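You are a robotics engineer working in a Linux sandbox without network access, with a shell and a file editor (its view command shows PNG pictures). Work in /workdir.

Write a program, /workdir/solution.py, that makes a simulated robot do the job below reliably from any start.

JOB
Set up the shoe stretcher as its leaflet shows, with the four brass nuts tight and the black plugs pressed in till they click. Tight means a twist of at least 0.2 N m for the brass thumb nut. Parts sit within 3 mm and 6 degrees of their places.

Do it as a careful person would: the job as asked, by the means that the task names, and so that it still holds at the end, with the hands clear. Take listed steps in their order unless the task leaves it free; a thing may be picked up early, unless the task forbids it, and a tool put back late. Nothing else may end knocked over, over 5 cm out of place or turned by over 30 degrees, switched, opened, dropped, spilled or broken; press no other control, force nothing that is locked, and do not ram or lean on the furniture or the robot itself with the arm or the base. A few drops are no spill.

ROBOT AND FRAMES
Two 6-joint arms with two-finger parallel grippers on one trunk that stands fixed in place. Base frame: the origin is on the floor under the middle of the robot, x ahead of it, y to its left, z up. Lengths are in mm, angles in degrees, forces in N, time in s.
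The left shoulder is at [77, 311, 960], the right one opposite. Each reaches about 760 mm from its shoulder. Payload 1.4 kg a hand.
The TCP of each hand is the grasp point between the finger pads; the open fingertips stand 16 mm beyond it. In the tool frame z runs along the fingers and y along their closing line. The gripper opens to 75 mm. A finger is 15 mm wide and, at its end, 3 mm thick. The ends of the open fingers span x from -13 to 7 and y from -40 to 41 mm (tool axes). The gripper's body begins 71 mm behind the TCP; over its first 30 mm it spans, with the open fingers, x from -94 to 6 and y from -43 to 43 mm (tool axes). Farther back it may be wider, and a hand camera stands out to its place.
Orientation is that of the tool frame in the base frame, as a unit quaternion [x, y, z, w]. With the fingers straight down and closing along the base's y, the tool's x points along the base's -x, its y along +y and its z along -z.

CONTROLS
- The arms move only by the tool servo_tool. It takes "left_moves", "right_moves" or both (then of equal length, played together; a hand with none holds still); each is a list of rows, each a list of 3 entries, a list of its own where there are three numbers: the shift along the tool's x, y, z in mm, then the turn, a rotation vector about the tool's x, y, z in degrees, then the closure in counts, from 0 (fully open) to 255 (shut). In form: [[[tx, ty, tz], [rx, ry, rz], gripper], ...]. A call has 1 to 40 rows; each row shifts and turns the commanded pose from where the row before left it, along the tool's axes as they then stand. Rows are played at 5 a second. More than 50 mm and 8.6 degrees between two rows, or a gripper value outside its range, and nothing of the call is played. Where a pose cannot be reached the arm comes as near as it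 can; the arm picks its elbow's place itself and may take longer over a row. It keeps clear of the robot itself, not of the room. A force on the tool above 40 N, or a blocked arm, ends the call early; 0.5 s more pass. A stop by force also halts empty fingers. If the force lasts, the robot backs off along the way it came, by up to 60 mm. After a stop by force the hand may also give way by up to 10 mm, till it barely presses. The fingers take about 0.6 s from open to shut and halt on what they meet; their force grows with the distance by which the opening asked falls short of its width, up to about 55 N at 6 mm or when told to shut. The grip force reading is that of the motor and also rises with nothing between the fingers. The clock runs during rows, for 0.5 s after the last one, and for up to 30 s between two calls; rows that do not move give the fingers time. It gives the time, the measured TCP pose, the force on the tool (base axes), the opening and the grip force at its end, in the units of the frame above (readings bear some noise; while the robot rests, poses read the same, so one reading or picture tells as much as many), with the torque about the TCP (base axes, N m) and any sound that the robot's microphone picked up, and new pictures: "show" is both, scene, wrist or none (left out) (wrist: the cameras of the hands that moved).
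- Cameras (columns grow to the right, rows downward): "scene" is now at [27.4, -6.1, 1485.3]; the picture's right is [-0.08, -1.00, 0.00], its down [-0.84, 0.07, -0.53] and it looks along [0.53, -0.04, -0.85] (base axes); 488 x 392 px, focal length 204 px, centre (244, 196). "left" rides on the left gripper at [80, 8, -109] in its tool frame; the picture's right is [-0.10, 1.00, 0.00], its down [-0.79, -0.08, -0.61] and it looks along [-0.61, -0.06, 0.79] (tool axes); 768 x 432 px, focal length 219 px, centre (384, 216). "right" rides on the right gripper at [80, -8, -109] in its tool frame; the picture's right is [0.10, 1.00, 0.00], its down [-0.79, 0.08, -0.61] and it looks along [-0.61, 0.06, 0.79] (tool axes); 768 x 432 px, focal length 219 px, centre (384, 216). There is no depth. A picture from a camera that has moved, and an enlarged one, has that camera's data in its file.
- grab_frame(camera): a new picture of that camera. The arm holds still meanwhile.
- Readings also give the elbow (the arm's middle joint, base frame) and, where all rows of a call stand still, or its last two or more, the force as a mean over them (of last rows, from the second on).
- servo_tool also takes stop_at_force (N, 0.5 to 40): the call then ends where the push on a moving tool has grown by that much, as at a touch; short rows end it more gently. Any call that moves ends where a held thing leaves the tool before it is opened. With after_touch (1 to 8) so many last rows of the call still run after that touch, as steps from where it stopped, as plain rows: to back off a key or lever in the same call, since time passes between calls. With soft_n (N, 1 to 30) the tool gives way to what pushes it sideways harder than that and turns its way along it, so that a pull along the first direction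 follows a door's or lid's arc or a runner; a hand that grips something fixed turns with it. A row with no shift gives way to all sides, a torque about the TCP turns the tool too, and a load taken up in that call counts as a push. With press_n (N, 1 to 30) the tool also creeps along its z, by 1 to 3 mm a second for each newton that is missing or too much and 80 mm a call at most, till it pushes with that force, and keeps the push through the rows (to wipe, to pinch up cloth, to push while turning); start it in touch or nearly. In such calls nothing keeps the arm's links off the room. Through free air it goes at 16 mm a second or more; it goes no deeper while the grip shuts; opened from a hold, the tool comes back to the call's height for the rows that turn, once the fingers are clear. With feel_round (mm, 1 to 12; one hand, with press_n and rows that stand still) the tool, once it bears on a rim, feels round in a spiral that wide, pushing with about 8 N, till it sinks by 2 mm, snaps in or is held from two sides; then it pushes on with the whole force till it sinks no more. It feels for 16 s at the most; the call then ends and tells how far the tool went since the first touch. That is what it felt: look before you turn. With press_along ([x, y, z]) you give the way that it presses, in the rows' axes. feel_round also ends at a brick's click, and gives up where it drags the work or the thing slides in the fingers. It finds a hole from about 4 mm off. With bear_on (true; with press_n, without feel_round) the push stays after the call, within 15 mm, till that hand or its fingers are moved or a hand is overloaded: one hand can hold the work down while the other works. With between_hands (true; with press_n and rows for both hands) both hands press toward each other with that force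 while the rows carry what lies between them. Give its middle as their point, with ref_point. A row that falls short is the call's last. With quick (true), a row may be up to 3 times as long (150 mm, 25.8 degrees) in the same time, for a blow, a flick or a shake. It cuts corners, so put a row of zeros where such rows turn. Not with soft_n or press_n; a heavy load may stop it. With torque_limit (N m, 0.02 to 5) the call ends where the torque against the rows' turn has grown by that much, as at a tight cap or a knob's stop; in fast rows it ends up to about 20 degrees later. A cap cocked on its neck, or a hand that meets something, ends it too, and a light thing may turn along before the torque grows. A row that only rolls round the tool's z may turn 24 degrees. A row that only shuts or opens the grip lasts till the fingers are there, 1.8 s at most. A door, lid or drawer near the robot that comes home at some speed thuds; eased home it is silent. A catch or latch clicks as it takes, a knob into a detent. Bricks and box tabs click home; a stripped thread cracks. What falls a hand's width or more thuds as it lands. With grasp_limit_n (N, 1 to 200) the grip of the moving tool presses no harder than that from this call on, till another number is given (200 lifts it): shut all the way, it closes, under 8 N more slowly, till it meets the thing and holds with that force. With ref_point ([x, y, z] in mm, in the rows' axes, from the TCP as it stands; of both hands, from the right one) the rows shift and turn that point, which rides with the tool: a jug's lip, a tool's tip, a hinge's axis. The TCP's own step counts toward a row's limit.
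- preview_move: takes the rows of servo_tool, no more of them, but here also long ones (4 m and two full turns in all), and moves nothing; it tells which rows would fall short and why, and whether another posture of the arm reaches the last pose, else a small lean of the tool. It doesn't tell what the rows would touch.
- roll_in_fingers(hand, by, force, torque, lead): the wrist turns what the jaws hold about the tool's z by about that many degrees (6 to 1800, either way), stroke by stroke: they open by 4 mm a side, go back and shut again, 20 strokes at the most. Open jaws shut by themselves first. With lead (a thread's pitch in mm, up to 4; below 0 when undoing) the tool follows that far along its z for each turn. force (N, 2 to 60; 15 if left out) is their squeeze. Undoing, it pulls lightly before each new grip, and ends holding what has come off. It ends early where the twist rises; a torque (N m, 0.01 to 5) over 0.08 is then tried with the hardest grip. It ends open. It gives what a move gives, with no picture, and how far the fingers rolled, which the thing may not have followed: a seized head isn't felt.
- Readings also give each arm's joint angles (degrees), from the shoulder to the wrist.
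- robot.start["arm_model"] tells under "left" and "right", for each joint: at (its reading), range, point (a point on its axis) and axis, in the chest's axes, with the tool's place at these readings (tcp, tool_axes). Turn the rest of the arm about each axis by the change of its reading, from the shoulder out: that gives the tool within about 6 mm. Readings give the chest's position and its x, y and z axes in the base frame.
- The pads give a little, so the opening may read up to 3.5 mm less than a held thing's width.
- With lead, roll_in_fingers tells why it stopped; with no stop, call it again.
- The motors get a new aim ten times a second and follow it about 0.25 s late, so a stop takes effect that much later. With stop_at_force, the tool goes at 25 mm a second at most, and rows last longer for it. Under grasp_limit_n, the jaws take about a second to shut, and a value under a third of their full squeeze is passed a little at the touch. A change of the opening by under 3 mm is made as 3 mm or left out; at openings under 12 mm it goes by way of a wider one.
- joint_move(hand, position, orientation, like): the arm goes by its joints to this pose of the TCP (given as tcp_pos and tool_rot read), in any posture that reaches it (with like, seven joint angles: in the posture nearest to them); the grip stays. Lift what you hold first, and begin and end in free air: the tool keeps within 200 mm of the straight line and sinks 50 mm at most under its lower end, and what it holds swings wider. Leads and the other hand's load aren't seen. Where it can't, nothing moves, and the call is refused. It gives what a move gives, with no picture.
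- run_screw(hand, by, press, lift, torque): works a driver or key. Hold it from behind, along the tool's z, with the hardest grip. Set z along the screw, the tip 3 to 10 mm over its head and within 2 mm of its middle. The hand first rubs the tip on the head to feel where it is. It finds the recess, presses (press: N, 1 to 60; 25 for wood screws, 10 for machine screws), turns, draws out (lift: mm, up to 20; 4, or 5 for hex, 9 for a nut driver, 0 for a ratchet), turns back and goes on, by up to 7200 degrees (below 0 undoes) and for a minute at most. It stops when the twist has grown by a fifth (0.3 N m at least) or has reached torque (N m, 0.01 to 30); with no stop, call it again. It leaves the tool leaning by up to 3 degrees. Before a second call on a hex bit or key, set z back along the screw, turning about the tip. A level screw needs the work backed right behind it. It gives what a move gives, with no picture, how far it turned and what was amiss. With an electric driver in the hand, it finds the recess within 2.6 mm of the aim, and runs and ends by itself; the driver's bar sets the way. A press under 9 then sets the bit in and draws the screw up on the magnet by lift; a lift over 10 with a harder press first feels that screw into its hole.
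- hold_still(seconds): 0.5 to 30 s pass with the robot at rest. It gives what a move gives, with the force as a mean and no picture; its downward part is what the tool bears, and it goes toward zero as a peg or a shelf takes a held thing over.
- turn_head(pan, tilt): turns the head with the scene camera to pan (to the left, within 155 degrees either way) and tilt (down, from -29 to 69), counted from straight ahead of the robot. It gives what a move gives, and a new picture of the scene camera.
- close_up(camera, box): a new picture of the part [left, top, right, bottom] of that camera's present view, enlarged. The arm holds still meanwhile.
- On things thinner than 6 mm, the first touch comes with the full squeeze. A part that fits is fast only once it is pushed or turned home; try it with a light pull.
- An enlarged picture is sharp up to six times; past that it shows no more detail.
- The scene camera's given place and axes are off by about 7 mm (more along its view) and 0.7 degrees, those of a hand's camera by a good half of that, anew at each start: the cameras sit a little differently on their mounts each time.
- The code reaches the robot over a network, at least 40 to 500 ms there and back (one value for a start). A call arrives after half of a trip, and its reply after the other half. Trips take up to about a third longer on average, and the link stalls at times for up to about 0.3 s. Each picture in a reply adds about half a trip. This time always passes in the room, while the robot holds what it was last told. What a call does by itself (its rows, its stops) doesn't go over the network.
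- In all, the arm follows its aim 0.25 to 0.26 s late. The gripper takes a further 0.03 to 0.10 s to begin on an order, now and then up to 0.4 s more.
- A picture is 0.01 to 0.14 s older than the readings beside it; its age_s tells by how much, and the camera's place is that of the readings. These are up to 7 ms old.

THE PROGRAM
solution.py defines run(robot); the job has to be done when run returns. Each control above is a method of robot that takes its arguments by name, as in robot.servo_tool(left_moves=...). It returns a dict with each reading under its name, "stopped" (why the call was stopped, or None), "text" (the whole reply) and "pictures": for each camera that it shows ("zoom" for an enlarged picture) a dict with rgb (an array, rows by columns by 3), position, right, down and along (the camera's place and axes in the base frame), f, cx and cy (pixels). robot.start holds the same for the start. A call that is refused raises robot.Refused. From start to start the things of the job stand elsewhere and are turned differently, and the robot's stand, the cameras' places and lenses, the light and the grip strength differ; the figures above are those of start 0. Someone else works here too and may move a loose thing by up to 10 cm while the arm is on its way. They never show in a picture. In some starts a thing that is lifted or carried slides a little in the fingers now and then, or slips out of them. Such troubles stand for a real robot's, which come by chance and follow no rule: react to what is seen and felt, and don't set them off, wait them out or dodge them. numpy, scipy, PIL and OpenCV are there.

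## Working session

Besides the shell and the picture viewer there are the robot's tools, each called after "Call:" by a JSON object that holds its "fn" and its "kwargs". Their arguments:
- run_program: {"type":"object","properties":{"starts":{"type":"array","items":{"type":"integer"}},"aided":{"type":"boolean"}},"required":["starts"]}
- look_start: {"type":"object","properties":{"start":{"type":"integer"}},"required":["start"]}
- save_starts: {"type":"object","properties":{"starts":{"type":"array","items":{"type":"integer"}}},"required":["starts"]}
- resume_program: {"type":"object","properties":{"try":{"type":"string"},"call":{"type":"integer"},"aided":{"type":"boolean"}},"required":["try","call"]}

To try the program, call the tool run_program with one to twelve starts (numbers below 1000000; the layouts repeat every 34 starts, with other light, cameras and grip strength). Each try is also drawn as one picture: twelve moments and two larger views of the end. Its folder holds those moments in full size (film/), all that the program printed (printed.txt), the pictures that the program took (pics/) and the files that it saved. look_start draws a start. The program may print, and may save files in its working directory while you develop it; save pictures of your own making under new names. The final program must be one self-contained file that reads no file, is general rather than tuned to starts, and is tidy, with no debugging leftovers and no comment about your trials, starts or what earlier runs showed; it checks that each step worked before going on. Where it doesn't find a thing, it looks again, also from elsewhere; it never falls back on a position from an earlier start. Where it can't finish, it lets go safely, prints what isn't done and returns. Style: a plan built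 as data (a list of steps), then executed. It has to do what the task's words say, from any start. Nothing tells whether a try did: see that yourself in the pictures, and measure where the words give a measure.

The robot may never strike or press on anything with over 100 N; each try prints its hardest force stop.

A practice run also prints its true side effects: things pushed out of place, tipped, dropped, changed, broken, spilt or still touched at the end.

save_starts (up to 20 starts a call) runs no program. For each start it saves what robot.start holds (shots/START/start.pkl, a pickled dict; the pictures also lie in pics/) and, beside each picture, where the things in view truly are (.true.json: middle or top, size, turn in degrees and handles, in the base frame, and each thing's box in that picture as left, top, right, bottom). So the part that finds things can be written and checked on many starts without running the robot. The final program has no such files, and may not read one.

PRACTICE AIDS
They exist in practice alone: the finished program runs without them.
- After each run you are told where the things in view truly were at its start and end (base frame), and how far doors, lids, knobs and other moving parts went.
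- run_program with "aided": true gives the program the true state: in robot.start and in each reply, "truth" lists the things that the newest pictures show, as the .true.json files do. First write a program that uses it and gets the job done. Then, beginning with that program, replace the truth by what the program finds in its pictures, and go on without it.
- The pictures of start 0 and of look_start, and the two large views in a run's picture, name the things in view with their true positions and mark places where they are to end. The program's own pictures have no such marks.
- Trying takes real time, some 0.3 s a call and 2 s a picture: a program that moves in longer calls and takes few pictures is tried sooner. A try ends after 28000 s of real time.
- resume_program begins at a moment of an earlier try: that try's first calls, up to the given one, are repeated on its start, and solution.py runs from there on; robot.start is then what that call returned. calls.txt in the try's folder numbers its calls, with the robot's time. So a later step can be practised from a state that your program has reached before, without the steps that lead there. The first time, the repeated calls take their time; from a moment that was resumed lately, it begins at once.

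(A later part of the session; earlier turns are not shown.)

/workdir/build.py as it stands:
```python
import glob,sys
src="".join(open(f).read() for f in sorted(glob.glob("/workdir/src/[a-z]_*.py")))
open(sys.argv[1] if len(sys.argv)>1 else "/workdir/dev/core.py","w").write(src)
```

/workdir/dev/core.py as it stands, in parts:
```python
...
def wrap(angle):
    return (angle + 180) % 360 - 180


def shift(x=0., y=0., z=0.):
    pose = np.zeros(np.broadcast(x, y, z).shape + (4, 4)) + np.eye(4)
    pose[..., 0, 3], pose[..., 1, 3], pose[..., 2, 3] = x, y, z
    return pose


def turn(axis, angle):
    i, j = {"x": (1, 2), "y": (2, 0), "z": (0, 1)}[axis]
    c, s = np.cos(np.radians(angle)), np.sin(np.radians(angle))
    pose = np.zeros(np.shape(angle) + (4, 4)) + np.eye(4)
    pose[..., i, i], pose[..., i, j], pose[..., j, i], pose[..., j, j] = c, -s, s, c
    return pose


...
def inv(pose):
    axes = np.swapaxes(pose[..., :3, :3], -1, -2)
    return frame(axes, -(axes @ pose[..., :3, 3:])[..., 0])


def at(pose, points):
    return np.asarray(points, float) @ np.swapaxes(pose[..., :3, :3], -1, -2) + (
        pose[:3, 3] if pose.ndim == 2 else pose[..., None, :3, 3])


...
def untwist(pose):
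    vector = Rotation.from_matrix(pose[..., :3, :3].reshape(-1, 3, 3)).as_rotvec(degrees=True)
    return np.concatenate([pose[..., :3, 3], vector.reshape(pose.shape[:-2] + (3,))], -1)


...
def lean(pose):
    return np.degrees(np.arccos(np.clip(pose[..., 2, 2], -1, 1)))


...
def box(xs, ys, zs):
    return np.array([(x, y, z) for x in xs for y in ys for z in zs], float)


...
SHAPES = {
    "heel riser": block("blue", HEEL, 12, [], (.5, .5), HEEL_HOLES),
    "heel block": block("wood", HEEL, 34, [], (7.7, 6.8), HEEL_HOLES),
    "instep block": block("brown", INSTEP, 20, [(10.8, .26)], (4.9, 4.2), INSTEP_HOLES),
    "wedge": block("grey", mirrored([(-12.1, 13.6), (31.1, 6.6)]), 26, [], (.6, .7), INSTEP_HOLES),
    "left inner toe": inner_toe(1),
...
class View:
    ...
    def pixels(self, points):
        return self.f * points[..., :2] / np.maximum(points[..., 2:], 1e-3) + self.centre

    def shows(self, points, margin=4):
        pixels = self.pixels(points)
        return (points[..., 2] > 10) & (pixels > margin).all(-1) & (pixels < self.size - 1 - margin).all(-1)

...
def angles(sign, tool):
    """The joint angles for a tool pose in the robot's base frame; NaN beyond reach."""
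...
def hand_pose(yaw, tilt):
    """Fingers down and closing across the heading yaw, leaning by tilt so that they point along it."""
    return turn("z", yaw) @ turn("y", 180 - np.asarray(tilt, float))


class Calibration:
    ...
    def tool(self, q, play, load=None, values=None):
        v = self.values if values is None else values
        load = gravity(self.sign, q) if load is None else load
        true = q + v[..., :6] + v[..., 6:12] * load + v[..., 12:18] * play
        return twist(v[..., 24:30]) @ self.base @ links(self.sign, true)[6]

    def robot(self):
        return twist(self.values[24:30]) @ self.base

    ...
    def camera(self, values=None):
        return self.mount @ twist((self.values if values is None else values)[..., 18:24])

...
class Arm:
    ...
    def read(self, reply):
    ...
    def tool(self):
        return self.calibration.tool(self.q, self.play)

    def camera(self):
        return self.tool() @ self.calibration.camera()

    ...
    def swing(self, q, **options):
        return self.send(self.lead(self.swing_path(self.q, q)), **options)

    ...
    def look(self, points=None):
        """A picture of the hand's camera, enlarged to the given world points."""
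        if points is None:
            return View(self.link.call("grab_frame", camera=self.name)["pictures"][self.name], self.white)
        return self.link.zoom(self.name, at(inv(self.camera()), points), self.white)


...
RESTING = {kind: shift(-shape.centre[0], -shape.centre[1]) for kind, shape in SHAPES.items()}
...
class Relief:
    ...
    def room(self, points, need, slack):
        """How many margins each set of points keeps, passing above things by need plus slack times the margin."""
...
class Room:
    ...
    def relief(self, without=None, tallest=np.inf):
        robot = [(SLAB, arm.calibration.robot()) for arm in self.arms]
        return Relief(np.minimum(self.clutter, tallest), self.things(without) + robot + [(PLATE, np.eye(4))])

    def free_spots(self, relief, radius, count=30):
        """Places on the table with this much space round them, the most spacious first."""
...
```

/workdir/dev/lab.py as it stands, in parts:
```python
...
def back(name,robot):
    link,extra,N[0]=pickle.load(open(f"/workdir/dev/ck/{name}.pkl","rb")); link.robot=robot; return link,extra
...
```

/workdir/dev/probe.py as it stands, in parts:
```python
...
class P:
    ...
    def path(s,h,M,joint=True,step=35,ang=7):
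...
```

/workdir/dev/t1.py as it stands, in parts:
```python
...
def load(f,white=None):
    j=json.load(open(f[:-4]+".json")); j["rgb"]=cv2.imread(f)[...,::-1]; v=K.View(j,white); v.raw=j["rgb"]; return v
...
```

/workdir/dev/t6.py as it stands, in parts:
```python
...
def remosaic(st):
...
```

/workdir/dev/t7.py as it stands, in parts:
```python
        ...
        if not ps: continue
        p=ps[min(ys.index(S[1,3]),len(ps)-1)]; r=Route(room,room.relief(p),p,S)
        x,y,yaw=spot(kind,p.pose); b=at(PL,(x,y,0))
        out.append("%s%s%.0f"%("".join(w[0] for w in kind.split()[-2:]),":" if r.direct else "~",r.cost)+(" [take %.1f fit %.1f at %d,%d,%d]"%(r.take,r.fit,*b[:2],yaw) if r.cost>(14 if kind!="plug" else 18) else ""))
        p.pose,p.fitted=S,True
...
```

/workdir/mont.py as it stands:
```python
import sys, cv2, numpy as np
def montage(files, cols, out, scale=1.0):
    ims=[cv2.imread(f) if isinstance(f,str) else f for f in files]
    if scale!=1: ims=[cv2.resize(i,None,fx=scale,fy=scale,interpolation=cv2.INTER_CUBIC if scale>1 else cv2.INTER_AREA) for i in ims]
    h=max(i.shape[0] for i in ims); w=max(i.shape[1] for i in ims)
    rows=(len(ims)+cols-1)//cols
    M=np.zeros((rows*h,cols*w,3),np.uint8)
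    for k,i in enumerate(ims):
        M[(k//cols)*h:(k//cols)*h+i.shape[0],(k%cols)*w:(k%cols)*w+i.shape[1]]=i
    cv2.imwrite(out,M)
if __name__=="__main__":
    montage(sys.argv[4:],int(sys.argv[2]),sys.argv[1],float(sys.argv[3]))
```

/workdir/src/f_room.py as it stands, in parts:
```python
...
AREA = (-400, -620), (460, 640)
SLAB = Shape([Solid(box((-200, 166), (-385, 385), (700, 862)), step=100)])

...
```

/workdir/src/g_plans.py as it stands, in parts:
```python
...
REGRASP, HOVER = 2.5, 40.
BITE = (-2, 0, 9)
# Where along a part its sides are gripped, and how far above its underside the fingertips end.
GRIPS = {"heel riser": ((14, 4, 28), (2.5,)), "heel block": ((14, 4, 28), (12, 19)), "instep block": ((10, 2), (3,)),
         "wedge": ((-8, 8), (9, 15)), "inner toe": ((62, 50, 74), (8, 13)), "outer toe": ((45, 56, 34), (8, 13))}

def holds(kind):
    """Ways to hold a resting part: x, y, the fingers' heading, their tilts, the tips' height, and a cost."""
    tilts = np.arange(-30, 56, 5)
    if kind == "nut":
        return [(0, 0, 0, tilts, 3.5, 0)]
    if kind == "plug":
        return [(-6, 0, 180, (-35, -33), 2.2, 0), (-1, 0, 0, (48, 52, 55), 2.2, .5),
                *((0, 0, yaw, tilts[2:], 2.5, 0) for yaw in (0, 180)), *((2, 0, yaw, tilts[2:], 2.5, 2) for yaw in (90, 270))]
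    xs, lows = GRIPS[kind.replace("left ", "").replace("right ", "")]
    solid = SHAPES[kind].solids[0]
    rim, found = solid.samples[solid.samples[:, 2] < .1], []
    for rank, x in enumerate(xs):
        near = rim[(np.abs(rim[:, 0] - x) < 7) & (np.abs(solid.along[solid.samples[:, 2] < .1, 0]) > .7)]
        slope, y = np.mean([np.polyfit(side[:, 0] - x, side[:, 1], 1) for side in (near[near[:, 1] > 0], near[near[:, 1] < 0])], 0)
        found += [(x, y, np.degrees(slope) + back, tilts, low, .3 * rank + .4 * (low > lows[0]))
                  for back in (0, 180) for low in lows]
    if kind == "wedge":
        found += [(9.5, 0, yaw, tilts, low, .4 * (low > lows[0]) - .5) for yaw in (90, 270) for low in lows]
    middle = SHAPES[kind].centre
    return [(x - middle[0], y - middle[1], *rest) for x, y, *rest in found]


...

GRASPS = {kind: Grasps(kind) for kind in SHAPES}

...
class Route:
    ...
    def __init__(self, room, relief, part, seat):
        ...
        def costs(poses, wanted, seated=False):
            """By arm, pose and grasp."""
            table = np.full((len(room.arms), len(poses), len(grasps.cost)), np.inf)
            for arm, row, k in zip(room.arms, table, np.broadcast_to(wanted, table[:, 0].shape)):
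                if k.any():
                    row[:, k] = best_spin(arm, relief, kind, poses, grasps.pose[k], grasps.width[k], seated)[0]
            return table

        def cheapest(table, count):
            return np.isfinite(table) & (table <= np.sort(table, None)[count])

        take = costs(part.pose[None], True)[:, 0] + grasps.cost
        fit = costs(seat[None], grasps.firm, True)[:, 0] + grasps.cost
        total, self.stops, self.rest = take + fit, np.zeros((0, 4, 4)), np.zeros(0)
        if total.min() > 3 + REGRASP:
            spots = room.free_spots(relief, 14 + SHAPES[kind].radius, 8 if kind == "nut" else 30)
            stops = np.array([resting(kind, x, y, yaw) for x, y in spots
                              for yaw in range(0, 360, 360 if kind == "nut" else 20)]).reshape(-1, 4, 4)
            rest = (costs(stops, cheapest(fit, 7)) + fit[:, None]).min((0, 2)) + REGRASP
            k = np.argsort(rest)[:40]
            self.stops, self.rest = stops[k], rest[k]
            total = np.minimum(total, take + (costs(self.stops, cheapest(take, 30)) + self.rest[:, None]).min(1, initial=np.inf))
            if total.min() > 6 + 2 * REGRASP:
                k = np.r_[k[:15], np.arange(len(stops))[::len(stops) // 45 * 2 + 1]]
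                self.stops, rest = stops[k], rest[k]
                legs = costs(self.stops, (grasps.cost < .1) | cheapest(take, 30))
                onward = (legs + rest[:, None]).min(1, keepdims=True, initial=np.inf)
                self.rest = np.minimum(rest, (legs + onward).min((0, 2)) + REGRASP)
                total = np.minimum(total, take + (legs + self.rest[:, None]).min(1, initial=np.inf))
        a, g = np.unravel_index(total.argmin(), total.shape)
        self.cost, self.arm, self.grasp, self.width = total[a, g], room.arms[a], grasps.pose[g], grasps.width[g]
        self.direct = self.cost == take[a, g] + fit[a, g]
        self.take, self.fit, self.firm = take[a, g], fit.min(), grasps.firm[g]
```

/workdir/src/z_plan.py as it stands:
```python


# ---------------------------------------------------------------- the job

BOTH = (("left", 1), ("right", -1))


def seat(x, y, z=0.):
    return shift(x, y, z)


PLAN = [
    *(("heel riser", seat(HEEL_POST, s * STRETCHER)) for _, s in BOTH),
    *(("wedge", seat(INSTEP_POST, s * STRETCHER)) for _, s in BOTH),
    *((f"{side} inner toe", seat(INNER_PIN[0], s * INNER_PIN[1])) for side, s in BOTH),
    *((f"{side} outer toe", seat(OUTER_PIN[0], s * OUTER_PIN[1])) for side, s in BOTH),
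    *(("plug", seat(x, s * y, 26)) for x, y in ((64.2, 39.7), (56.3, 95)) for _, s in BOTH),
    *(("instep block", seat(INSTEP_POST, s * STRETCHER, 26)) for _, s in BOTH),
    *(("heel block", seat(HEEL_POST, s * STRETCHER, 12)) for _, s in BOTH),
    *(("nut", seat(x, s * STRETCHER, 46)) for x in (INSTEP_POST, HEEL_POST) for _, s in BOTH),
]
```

```bash
cd /workdir && python3 - <<'E'
s=open("src/g_plans.py").read()
s=s.replace("np.broadcast_to(wanted, table[:, 0].shape)","np.broadcast_to(wanted, table.shape[::2])")
s=s.replace("self.take, self.fit, self.firm = take[a, g],","self.take, self.fit, self.firm = take.min(),")
s=s.replace("room.free_spots(relief, 14 + SHAPES[kind].radius,","room.free_spots(relief, 14 + min(SHAPES[kind].radius, 34),")
s=s.replace('''            rest = (costs(stops, cheapest(fit, 7))''','''            stops = stops[relief.room(at(stops, SURFACES[kind]), -.5, 0) >= 7]
            rest = (costs(stops, cheapest(fit, 7))''')
s=s.replace('''GRASPS = {kind''','''SURFACES = {kind: np.vstack([np.vstack([solid.points, solid.samples[::3], solid.centre]) for solid in shape.solids])
            for kind, shape in SHAPES.items()}
GRASPS = {kind''')
open("src/g_plans.py","w").write(s)
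s=open("dev/t7.py").read()
s=s.replace("room.relief(p),p,S)","room.relief(p),p,S@shift(z=4*(kind=='plug')))")
open("dev/t7.py","w").write(s)
E
python3 build.py && export OMP_NUM_THREADS=1 OPENBLAS_NUM_THREADS=1 && (python3 dev/t7.py 0 1 2 3 4 5 6 7 8 9 > v/a.txt 2>&1 & python3 dev/t7.py 10 11 12 13 14 15 16 17 18 19 > v/b.txt 2>&1; wait; cat v/a.txt v/b.txt | grep -v heel)
```

```text
0 3s hr:1 hr~4 w~5 w:1 it:1 it:5 ot:7 ot:9 p~7 p:2 p~7 p:2 ib:1 ib:1 hb:0 hb:3 n:1 n:1 n:1 n:1
1 4s hr~7 hr:1 w:0 w~8 it:4 it:4 ot:7 ot:7 p~7 p~6 p~8 p:inf [take inf fit 0.9 at 789,-377,44] ib:1 ib:inf [take inf fit 0.3 at 733,-295,112] hb:1 hb:0 n:1 n:1 n:0 n:0
2 4s hr:1 hr~5 w:2 w:0 it:2 it:4 ot:7 ot:7 p~8 p:4 p~7 p~5 ib:1 ib~3 hb:2 hb:0 n:3 n:1 n:0 n:0
3 6s hr~9 hr:5 w~10 w:inf [take inf fit 0.2 at 195,-369,18] it:1 it:1 ot:6 ot:7 p~9 p~5 p~8 p~7 ib:2 ib:0 hb~3 hb~8 n:0 n:3 n~38 [take 34.1 fit 0.2 at 199,-69,0]
4 4s hr:1 hr:1 w:2 w~4 it:4 it:2 ot:7 ot:6 p~7 p~9 p:5 p~5 ib:2 ib:inf [take inf fit 0.2 at 743,-284,-108] hb:1 hb:2 n:0 n:0 n:1 n:0
5 3s hr:3 hr:1 w:2 w:3 it:7 it:1 ot:7 ot:7 p~7 p:2 p:2 p:2 ib~11 ib~6 hb:2 hb:3 n:0 n:2 n:1 n:0
6 5s hr:1 hr:3 w~7 w:2 it:0 it:3 ot:7 ot:7 p:inf [take inf fit 0.8 at 262,109,-58] p~6 p~8 p~5 ib~5 ib:0 hb:1 hb:2 n~15 [take 11.5 fit 0.2 at 260,49,0] n:0 n:1 n:1
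7 6s hr~7 hr:2 w:2 w:2 it:2 it:4 ot:7 ot:7 p~12 p:2 p~10 p~5 ib~8 ib:0 hb:inf [take inf fit 0.2 at 192,226,92] hb:1 n:inf [take inf fit 0.2 at 204,39,0] n~10 n:inf [take inf fit 0.2 at 205,-22,0]
8 3s hr:1 hr:1 w:3 w:1 it:3 it:1 ot:7 ot:7 p~5 p~5 p~9 p~5 ib~7 ib~17 [take 10.4 fit 0.2 at 745,-440,145] hb:0 hb:0 n:1 n:1 n:0 n:1
9 3s hr:1 hr:1 w~5 w~3 it:2 it:1 ot:7 ot:7 p~6 p:3 p~8 p:2 ib~5 ib~12 hb:2 hb:4 n:1 n:0 n:0 n:1
10 4s hr~4 hr:1 w:3 w:4 it~7 it:1 ot:7 ot:6 p~5 p~6 p~8 p:inf [take inf fit 1.0 at 726,-286,-50] ib:3 ib~4 hb:2 hb:3 n:0 n:1 n:1 n:0
11 4s hr:1 hr~7 w:1 w:2 it~7 it~7 ot:6 ot:7 p~5 p~6 p:3 p~9 ib~11 ib:1 hb:1 hb:1 n:0 n:0 n:0 n:1
12 4s hr:1 hr~7 w~9 w:1 it:5 it:7 ot:7 ot:7 p:inf [take inf fit 1.2 at 434,165,-31] p~9 p~5 p~10 ib:1 ib:inf [take inf fit 0.3 at 756,-268,-104] hb:2 hb:1 n:0 n:1 n:0 n:0
13 3s hr:1 hr~4 w:3 w:2 it:1 it~8 ot:7 ot:7 p~7 p:inf [take inf fit 1.2 at 787,-276,162] p~5 p~6 ib:3 ib~10 hb:2 hb:1 n:0 n:1 n:2 n:1
14 3s hr~14 hr:1 w:2 w:1 it:0 it:1 ot:7 ot:6 p~8 p~5 p~5 p:2 ib:1 ib:1 hb:1 hb:1 n:1 n:0 n:1
15 3s hr~7 hr:1 w:2 w:0 it:3 it~7 ot:7 ot:7 p~5 p:3 p~5 p:3 ib:2 ib:inf [take inf fit 0.2 at 739,-394,94] hb:1 hb:1 n:0 n:0 n:0 n:1
16 4s hr:1 hr:1 w:0 w:1 it:0 it:0 ot:7 ot:7 p~16 p~7 p~5 p~6 ib:1 ib~8 hb~3 hb~6 n:0 n:0 n:0 n:1
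17 4s hr:1 hr:1 w:2 w:0 it~7 it:1 ot:6 ot:7 p~7 p~8 p:2 p~5 ib~3 ib~3 hb~9 hb:2 n:2 n:0 n:0 n:1
18 3s hr:4 hr:1 w:4 w:0 it:2 it~7 ot:7 ot:6 p~5 p~7 p~8 p:3 ib:1 ib:1 hb:1 hb:3 n:0 n:0 n:1 n:2
19 4s hr~4 hr~7 w:0 w:0 it:1 it:4 ot:7 ot:7 p~5 p~6 p~7 p~5 ib:1 ib~10 hb:3 hb:2 n:1 n:1 n:0 n:0
```

```bash
cd /workdir
cat > solution.py <<'E'
import sys; sys.path.insert(0,"/workdir/dev")
from lab import *
def run(robot):
    L,B=back("cal7",robot); a=L.arms["right"]; cal=a.calibration
    def go(T): q=angles(1,T); print(q); a.swing(q,rest=3)
    go(shift(330,-330,900)@hand_pose(110,20)); go(shift(300,-250,830)@hand_pose(150,30)); a.look()
    go(shift(300,-250,900)@hand_pose(100,20)); a.look()
    def ok(T,S):
        st=untwist(inv(a.command)@S); s2=untwist(inv(S)@T)
        r=robot.preview_move(right_moves=[[st[:3].tolist(),st[3:].tolist(),a.grip],[s2[:3].tolist(),s2[3:].tolist(),a.grip]]); return r["text"]
    T=shift(200,-150,757)@hand_pose(0,0); print(ok(T,shift(z=130)@T))
    T=shift(170,-150,757)@hand_pose(90,0); print(ok(T,shift(z=130)@T))
    T=shift(260,-150,757)@hand_pose(90,0); print(ok(T,shift(z=130)@T))
E
```

```text
(no output)
```

Call:
{"fn": "resume_program", "kwargs": {"try": "017_start7", "call": 17}}

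```text
start 7: the program ran to its end; ended at 38 s after 8 calls; force stops 0; side effects: none; picture: runs/030_start7/film.png
truly, at the start (base frame, mm): left outer toe half middle [448.0, 246.0, 753.0], turned -103.0 degrees; left inner toe half middle [442.0, 140.0, 753.0], turned -94.0 degrees; spreader wedge middle [373.0, 400.0, 753.0], turned -6.0 degrees; instep block middle [484.0, 376.0, 750.0], turned -162.0 degrees; heel riser middle [286.0, 141.0, 746.0], turned -97.0 degrees; heel block middle [194.0, 226.0, 757.0], turned 2.0 degrees; right outer toe half middle [446.0, -263.0, 753.0], turned -99.0 degrees; right inner toe half middle [444.0, -177.0, 753.0], turned -82.0 degrees; spreader wedge middle [606.0, -311.0, 753.0], turned -27.0 degrees; instep block middle [512.0, -376.0, 750.0], turned -83.0 degrees; heel riser middle [295.0, -188.0, 746.0], turned -91.0 degrees; heel block middle [311.0, -308.0, 757.0], turned -84.0 degrees; pressure plug middle [608.0, 346.0, 749.0], turned 42.0 degrees; pressure plug middle [245.0, 397.0, 749.0], turned -87.0 degrees; brass thumb nut middle [196.0, -115.0, 747.0], turned 177.0 degrees; brass thumb nut middle [189.0, 151.0, 747.0], turned 21.0 degrees
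truly, at the end (base frame, mm): left outer toe half middle [448.0, 246.0, 753.0], turned -103.0 degrees; left inner toe half middle [442.0, 140.0, 753.0], turned -94.0 degrees; spreader wedge middle [373.0, 400.0, 753.0], turned -6.0 degrees; instep block middle [484.0, 376.0, 750.0], turned -162.0 degrees; heel riser middle [286.0, 141.0, 746.0], turned -97.0 degrees; heel block middle [194.0, 226.0, 757.0], turned 2.0 degrees; right outer toe half middle [446.0, -263.0, 753.0], turned -99.0 degrees; right inner toe half middle [444.0, -177.0, 753.0], turned -82.0 degrees; spreader wedge middle [606.0, -311.0, 753.0], turned -27.0 degrees; instep block middle [512.0, -376.0, 750.0], turned -83.0 degrees; heel riser middle [295.0, -188.0, 746.0], turned -91.0 degrees; heel block middle [311.0, -308.0, 757.0], turned -84.0 degrees; pressure plug middle [608.0, 346.0, 749.0], turned 42.0 degrees; pressure plug middle [245.0, 397.0, 749.0], turned -87.0 degrees; brass thumb nut middle [196.0, -115.0, 747.0], turned 177.0 degrees; brass thumb nut middle [189.0, 151.0, 747.0], turned 21.0 degrees
[  -9.21    6.94  114.78   68.35   72.63 -120.75]
[   5.62   19.11  120.12   65.91   73.07 -148.18]
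[  8.13  -2.99 124.82  58.85  70.01 -91.99]
every row is in reach
every row is in reach
every row is in reach
```

```bash
cd /workdir && ls runs/030_start7/pics runs/030_start7/film | head -30; python3 mont.py v/m.png 2 1.2 $(ls runs/030_start7/pics/*right.png | tail -2) $(ls runs/030_start7/film/* | tail -2)
```

```text
runs/030_start7/film:
00_29s.png
01_29s.png
02_29s.png
03_34s.png
04_34s.png
05_34s.png
06_34s.png
07_34s.png
08_34s.png
09_38s.png
10_38s.png
11_38s.png

runs/030_start7/pics:
023_right.json
023_right.png
027_right.json
027_right.png
029_right.json
029_right.png
```

View /workdir/v/m.png

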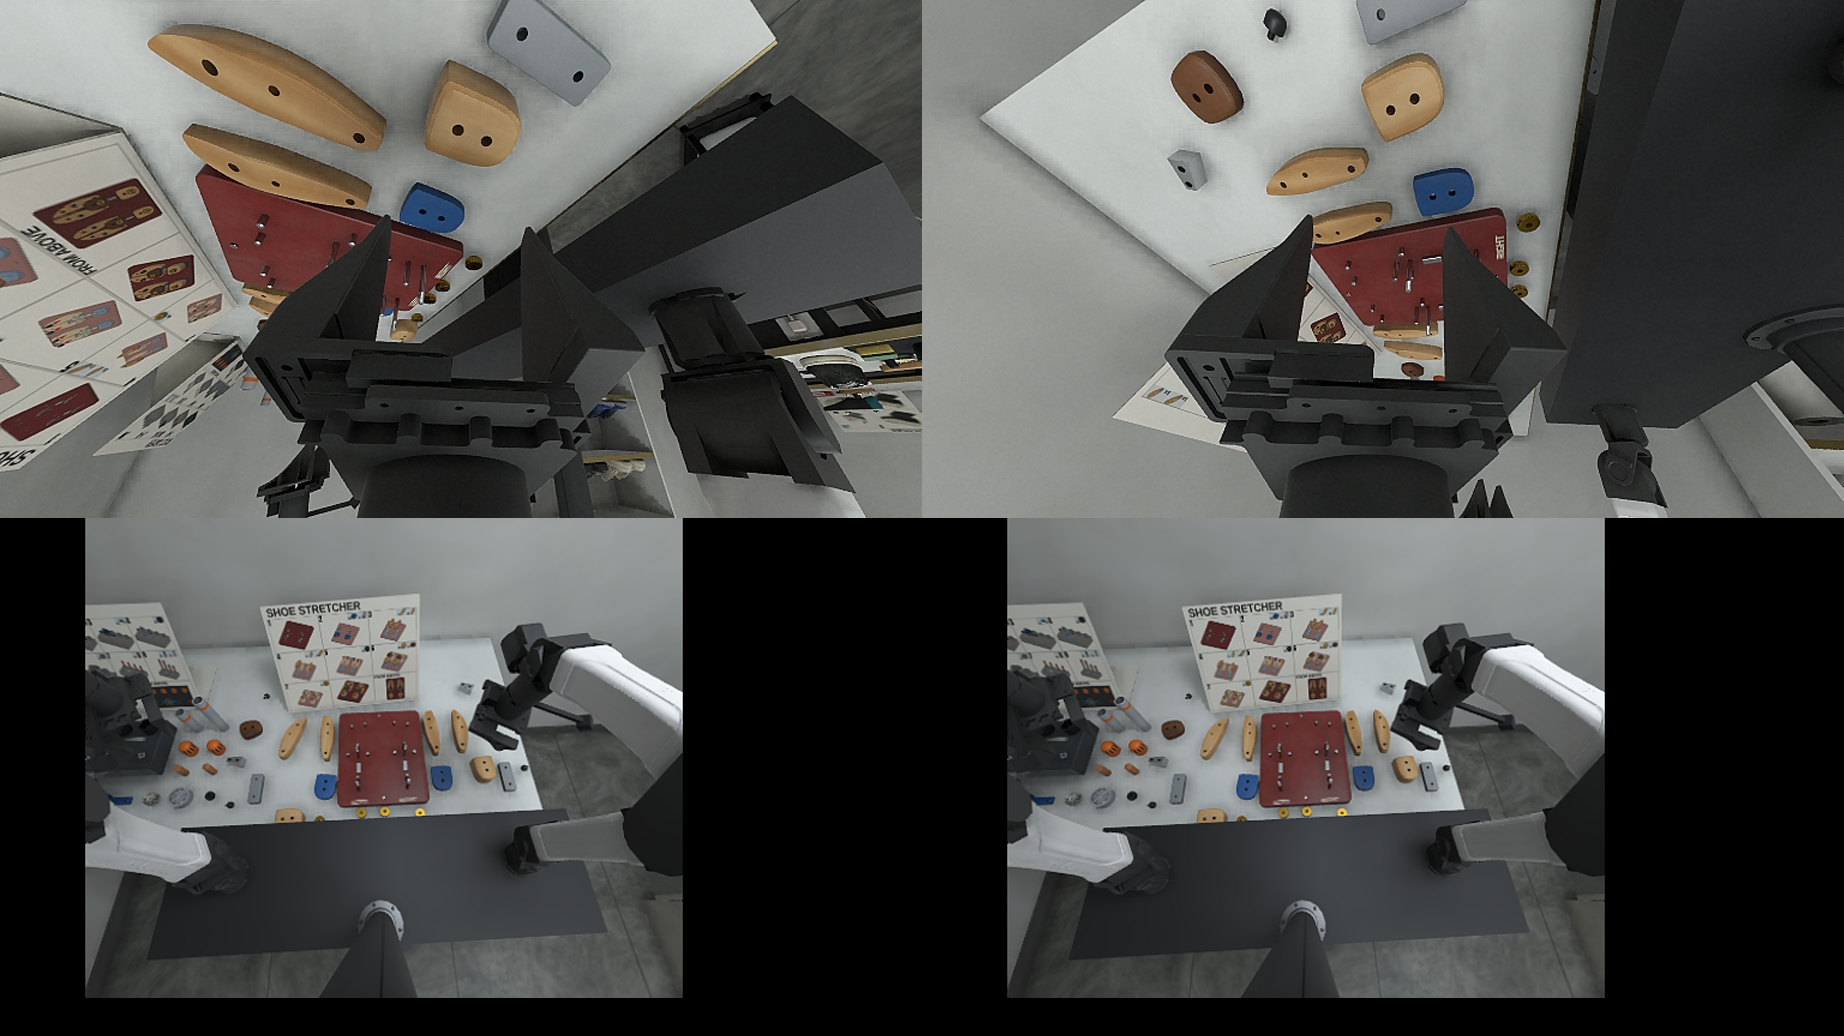

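```bash
cd /workdir/dev && cat > t5.py <<'E'
from t6 import *
from t1 import load
import lab
L,B=lab.back("cal7",None); a=L.arms["right"]; cal=a.calibration
R=cal.robot(); print(untwist(inv(R)@B))
def ray(C,v,u): d=C[:3,:3]@np.r_[(np.array(u)-v.centre)/v.f,1]; return C[:3,3],d
top=[];bot=[]
for f,q,tp,bt in (("027",None,[(735,134),(500,235)],[(661,81)]),("029",None,[(608,10),(525,320)],[(562,10)])):
    v=load(f"../runs/030_start7/pics/{f}_right.png"); tool=v.given@inv(cal.mount); tool[:3,3]-=(L.lenses["right"].given@inv(cal.mount))[:3,3]-np.array(pickle.load(open("../shots/7/start.pkl","rb"))["right_tcp_pos"])
    q=angles(1,tool); C=inv(R)@cal.tool(q,0)@cal.camera(); print(q)
    top+=[ray(C,v,u) for u in tp]; bot+=[ray(C,v,u) for u in bt]
    im=cv2.imread(f"../runs/030_start7/pics/{f}_right.png"); im=np.uint8((im/255)**.5*255)
    for x,z,col in ((165,860,(0,0,255)),(150,860,(0,255,0)),(150,900,(255,0,0)),(150,760,(0,255,255))):
        P=at(inv(C),np.linspace((x,-380,z),(x,380,z),200))
        for u in v.pixels(P[v.shows(P)]).astype(int): im[u[1],u[0]]=col
    cv2.imwrite(f"../v/s{f}.png",im)
for o,d in top+bot: print(o,[(round(o[0]+(z-o[2])*d[0]/d[2]),round(o[1]+(z-o[2])*d[1]/d[2])) for z in (760,800,860,900)])
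v=remosaic(7); PL,cam,ps=pickle.load(open("layouts.pkl","rb"))[7]; C=PL@cam
for u in ((243,674),(1802,722)):
    o,d=ray(C,v,u); print("scene",[(round(o[0]+(z-o[2])*d[0]/d[2]),round(o[1]+(z-o[2])*d[1]/d[2])) for z in (760,800,860,900)])
E
python3 t5.py; cd ..; python3 mont.py v/m.png 2 1.2 v/s027.png v/s029.png
```

```text
[-18.18  -5.99   2.65   0.07   0.95  -0.  ]
[  -4.02    9.16  116.74   66.07   73.56 -116.78]
[  5.88  -6.48 117.66  59.46  84.52 -57.59]
[ 383.45 -406.61  959.43] [(-37, -457), (47, -447), (174, -432), (258, -422)]
[ 383.45 -406.61  959.43] [(-15, -174), (65, -221), (185, -291), (265, -337)]
[ 280.13 -379.54 1043.73] [(126, -308), (148, -318), (181, -333), (202, -343)]
[ 280.13 -379.54 1043.73] [(124, 461), (146, 342), (179, 164), (201, 46)]
[ 383.45 -406.61  959.43] [(117, -438), (171, -432), (251, -422), (304, -416)]
[ 280.13 -379.54 1043.73] [(163, -321), (179, -329), (204, -341), (221, -350)]
scene [(184, 479), (175, 452), (161, 412), (152, 385)]
scene [(187, -502), (177, -475), (163, -434), (154, -407)]
```

View /workdir/v/m.png

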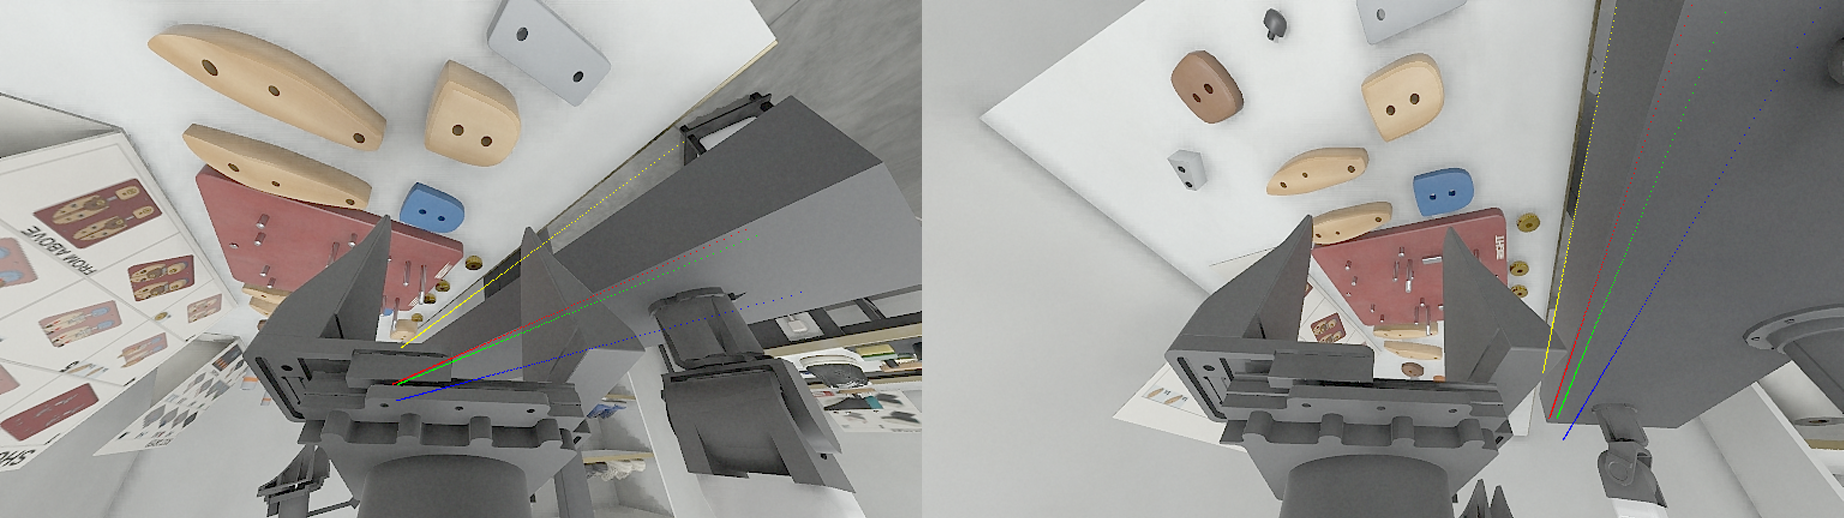

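```bash
cd /workdir && python3 - <<'E'
s=open("src/f_room.py").read()
s=s.replace("box((-200, 166), (-385, 385), (700, 862))","box((-200, 168), (-430, 430), (797, 858))")
open("src/f_room.py","w").write(s)

s=open("src/g_plans.py").read()
a=s.index("def holds(kind)"); b=s.index("SURFACES = ")
s=s[:a]+'''def square_holds(kind):
    """Firm holds on a resting part: x, y, the fingers' heading, their tilts, the tips' height, and a cost."""
    if kind == "nut":
        return [(x, 0, 0, TILTS, low, .4 * (x != 0) + .6 * (low > 4)) for x in (0, -4, 3) for low in (3.5, 6.5)]
    if kind == "plug":
        return [(-6, 0, 180, (-35, -33), 2.2, 0), (-1, 0, 0, (48, 52, 55), 2.2, .5)]
    xs, lows = GRIPS[kind.replace("left ", "").replace("right ", "")]
    solid = SHAPES[kind].solids[0]
    rim, found = solid.samples[(solid.samples[:, 2] < .1) & (np.abs(solid.along[:, 0]) > .7)], []
    for rank, x in enumerate(xs):
        near = rim[np.abs(rim[:, 0] - x) < 7]
        slope, y = np.mean([np.polyfit(side[:, 0] - x, side[:, 1], 1) for side in (near[near[:, 1] > 0], near[near[:, 1] < 0])], 0)
        found += [(x, y, np.degrees(slope) + back, TILTS, low, .3 * rank + .4 * (low > lows[0]))
                  for back in (0, 180) for low in lows]
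    if kind == "wedge":
        found += [(9.5, 0, yaw, TILTS, low, .4 * (low > lows[0]) - .5) for yaw in (90, 270) for low in lows]
    middle = SHAPES[kind].centre
    return [(x - middle[0], y - middle[1], *rest) for x, y, *rest in found]


def rough_holds(kind):
    """Holds that only serve to move a part to a better place: as above, and a sideways lean."""
    low = {"plug": 2.5, "nut": 3.5}.get(kind) or square_holds(kind)[0][4]
    yaws = {"nut": [0], "plug": range(0, 360, 15), "wedge": range(0, 360, 15), "instep block": range(0, 360, 15)}.get(
        kind, [back + skew for back in (0, 180) for skew in (-24, -12, 0, 12, 24)])
    for yaw in yaws:
        skew = min(abs(wrap(2 * yaw)) / 2, 12 + abs(wrap(4 * yaw)) / 4)
        ahead = turn("z", yaw)[:2, 0]
        for back, aside in ((0, 0), (-5, 0), (0, 12), (0, -12), (0, 24), (0, -24))[:4 if kind == "plug" else 6]:
            yield (*(back * ahead), yaw, (-15, -5, 10, 25, 40, 50, 56), low, .3 + min(skew / 6, 3) + abs(aside) / 4 - back / 5, aside)


class Grasps:
    """The poses of the tool in a part's frame that grip it; a firm one is square enough to fit the part with."""

    def __init__(self, kind):
        points, rows = at(RESTING[kind], SURFACES[kind]), []
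        holds = [(*hold, 0, True) for hold in square_holds(kind)] + [(*hold, False) for hold in rough_holds(kind)]
        for x, y, yaw, tilts, low, cost, aside, firm in holds:
            place = shift(x, y) @ turn("z", yaw)
            local = at(inv(place), points)
            across = local[np.abs(local[:, 0]) < 35, 1]
            width = np.ptp(across) + 10 * np.radians(abs(aside)) * (kind != "plug")
            for hand in turn("x", aside) @ hand_pose(0, np.array(tilts)):
                lowest = at(hand, box((-5, 6.5), (-width / 2 - 8, width / 2 + 8), (16,)))[:, 2].min()
                bite = at(hand, BITE)
                pose = place @ shift(-bite[0], (across.min() + across.max()) / 2 - bite[1], low - lowest) @ hand
                if at(pose, (0, 0, 16))[2] < points[:, 2].max() - 5:
                    rows.append((inv(RESTING[kind]) @ pose, width, cost, firm))
        self.pose, self.width, self.cost, self.firm = (np.array(column) for column in zip(*rows))


'''+s[b:]
s=s.replace("BITE = (-2, 0, 9)\n","BITE = (-2, 0, 9)\nTILTS = np.arange(-30, 56, 5)\n")
s=s.replace("(grasps.cost < .1) | cheapest(take, 30)","(grasps.cost < .4) | cheapest(take, 30)")
open("src/g_plans.py","w").write(s)
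E
sed -i 's/if __name__=="__main__":\n  print/XX/; s/r.cost>(14 if kind!="plug" else 18) else ""))/r.cost>(12 if kind!="plug" else 14) else "")); out=out[:len(out)-(r.cost<8)]/' dev/t7.py
python3 build.py && export OMP_NUM_THREADS=1 OPENBLAS_NUM_THREADS=1 && (python3 dev/t7.py 0 1 2 3 4 5 6 7 8 9 > v/a.txt 2>&1 & python3 dev/t7.py 10 11 12 13 14 15 16 17 18 19 > v/b.txt 2>&1; wait; cat v/a.txt v/b.txt | grep -v heel)
```

```text
0 3s w~9 ot:9
1 3s hr:9 w~8 p~8 p:inf [take inf fit 1.2 at 789,-377,44] ib~12
2 3s p~8
3 4s hr~10 w~11 w~18 [take 15.1 fit 0.2 at 195,-369,18] p~10 p~9 hb~8 n:17 [take 15.7 fit 0.2 at 199,-69,0]
4 3s p~10 ib~10
5 3s
6 4s p:inf [take 11.5 fit 1.2 at 262,109,-58] n:10
7 5s hr:inf [take inf fit 0.5 at 284,140,-7] p~11 p~10 hb:inf [take inf fit 0.2 at 192,226,92] n:inf [take inf fit 0.2 at 204,39,0] n:9 n:24 [take 23.1 fit 0.2 at 205,-22,0]
8 3s p~9 ib~12
9 3s p~9 ib~10
10 3s p~8 p~12
11 3s p~9 p~10 ib~10
12 3s hr:9 w~13 [take 7.3 fit 0.2 at 754,435,-18] p~10 p~9 p~10 ib~12 [take 7.2 fit 0.3 at 756,-268,-104]
13 3s p:inf [take inf fit 1.2 at 787,-276,162]
14 3s hr~26 [take 20.0 fit 0.5 at 207,191,-107]
15 3s hr~28 [take 21.5 fit 0.5 at 398,91,3] ib~9
16 4s p~15 [take 9.1 fit 1.2 at 257,104,-119]
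17 4s p~9 hb~10
18 3s p~8
19 4s
```

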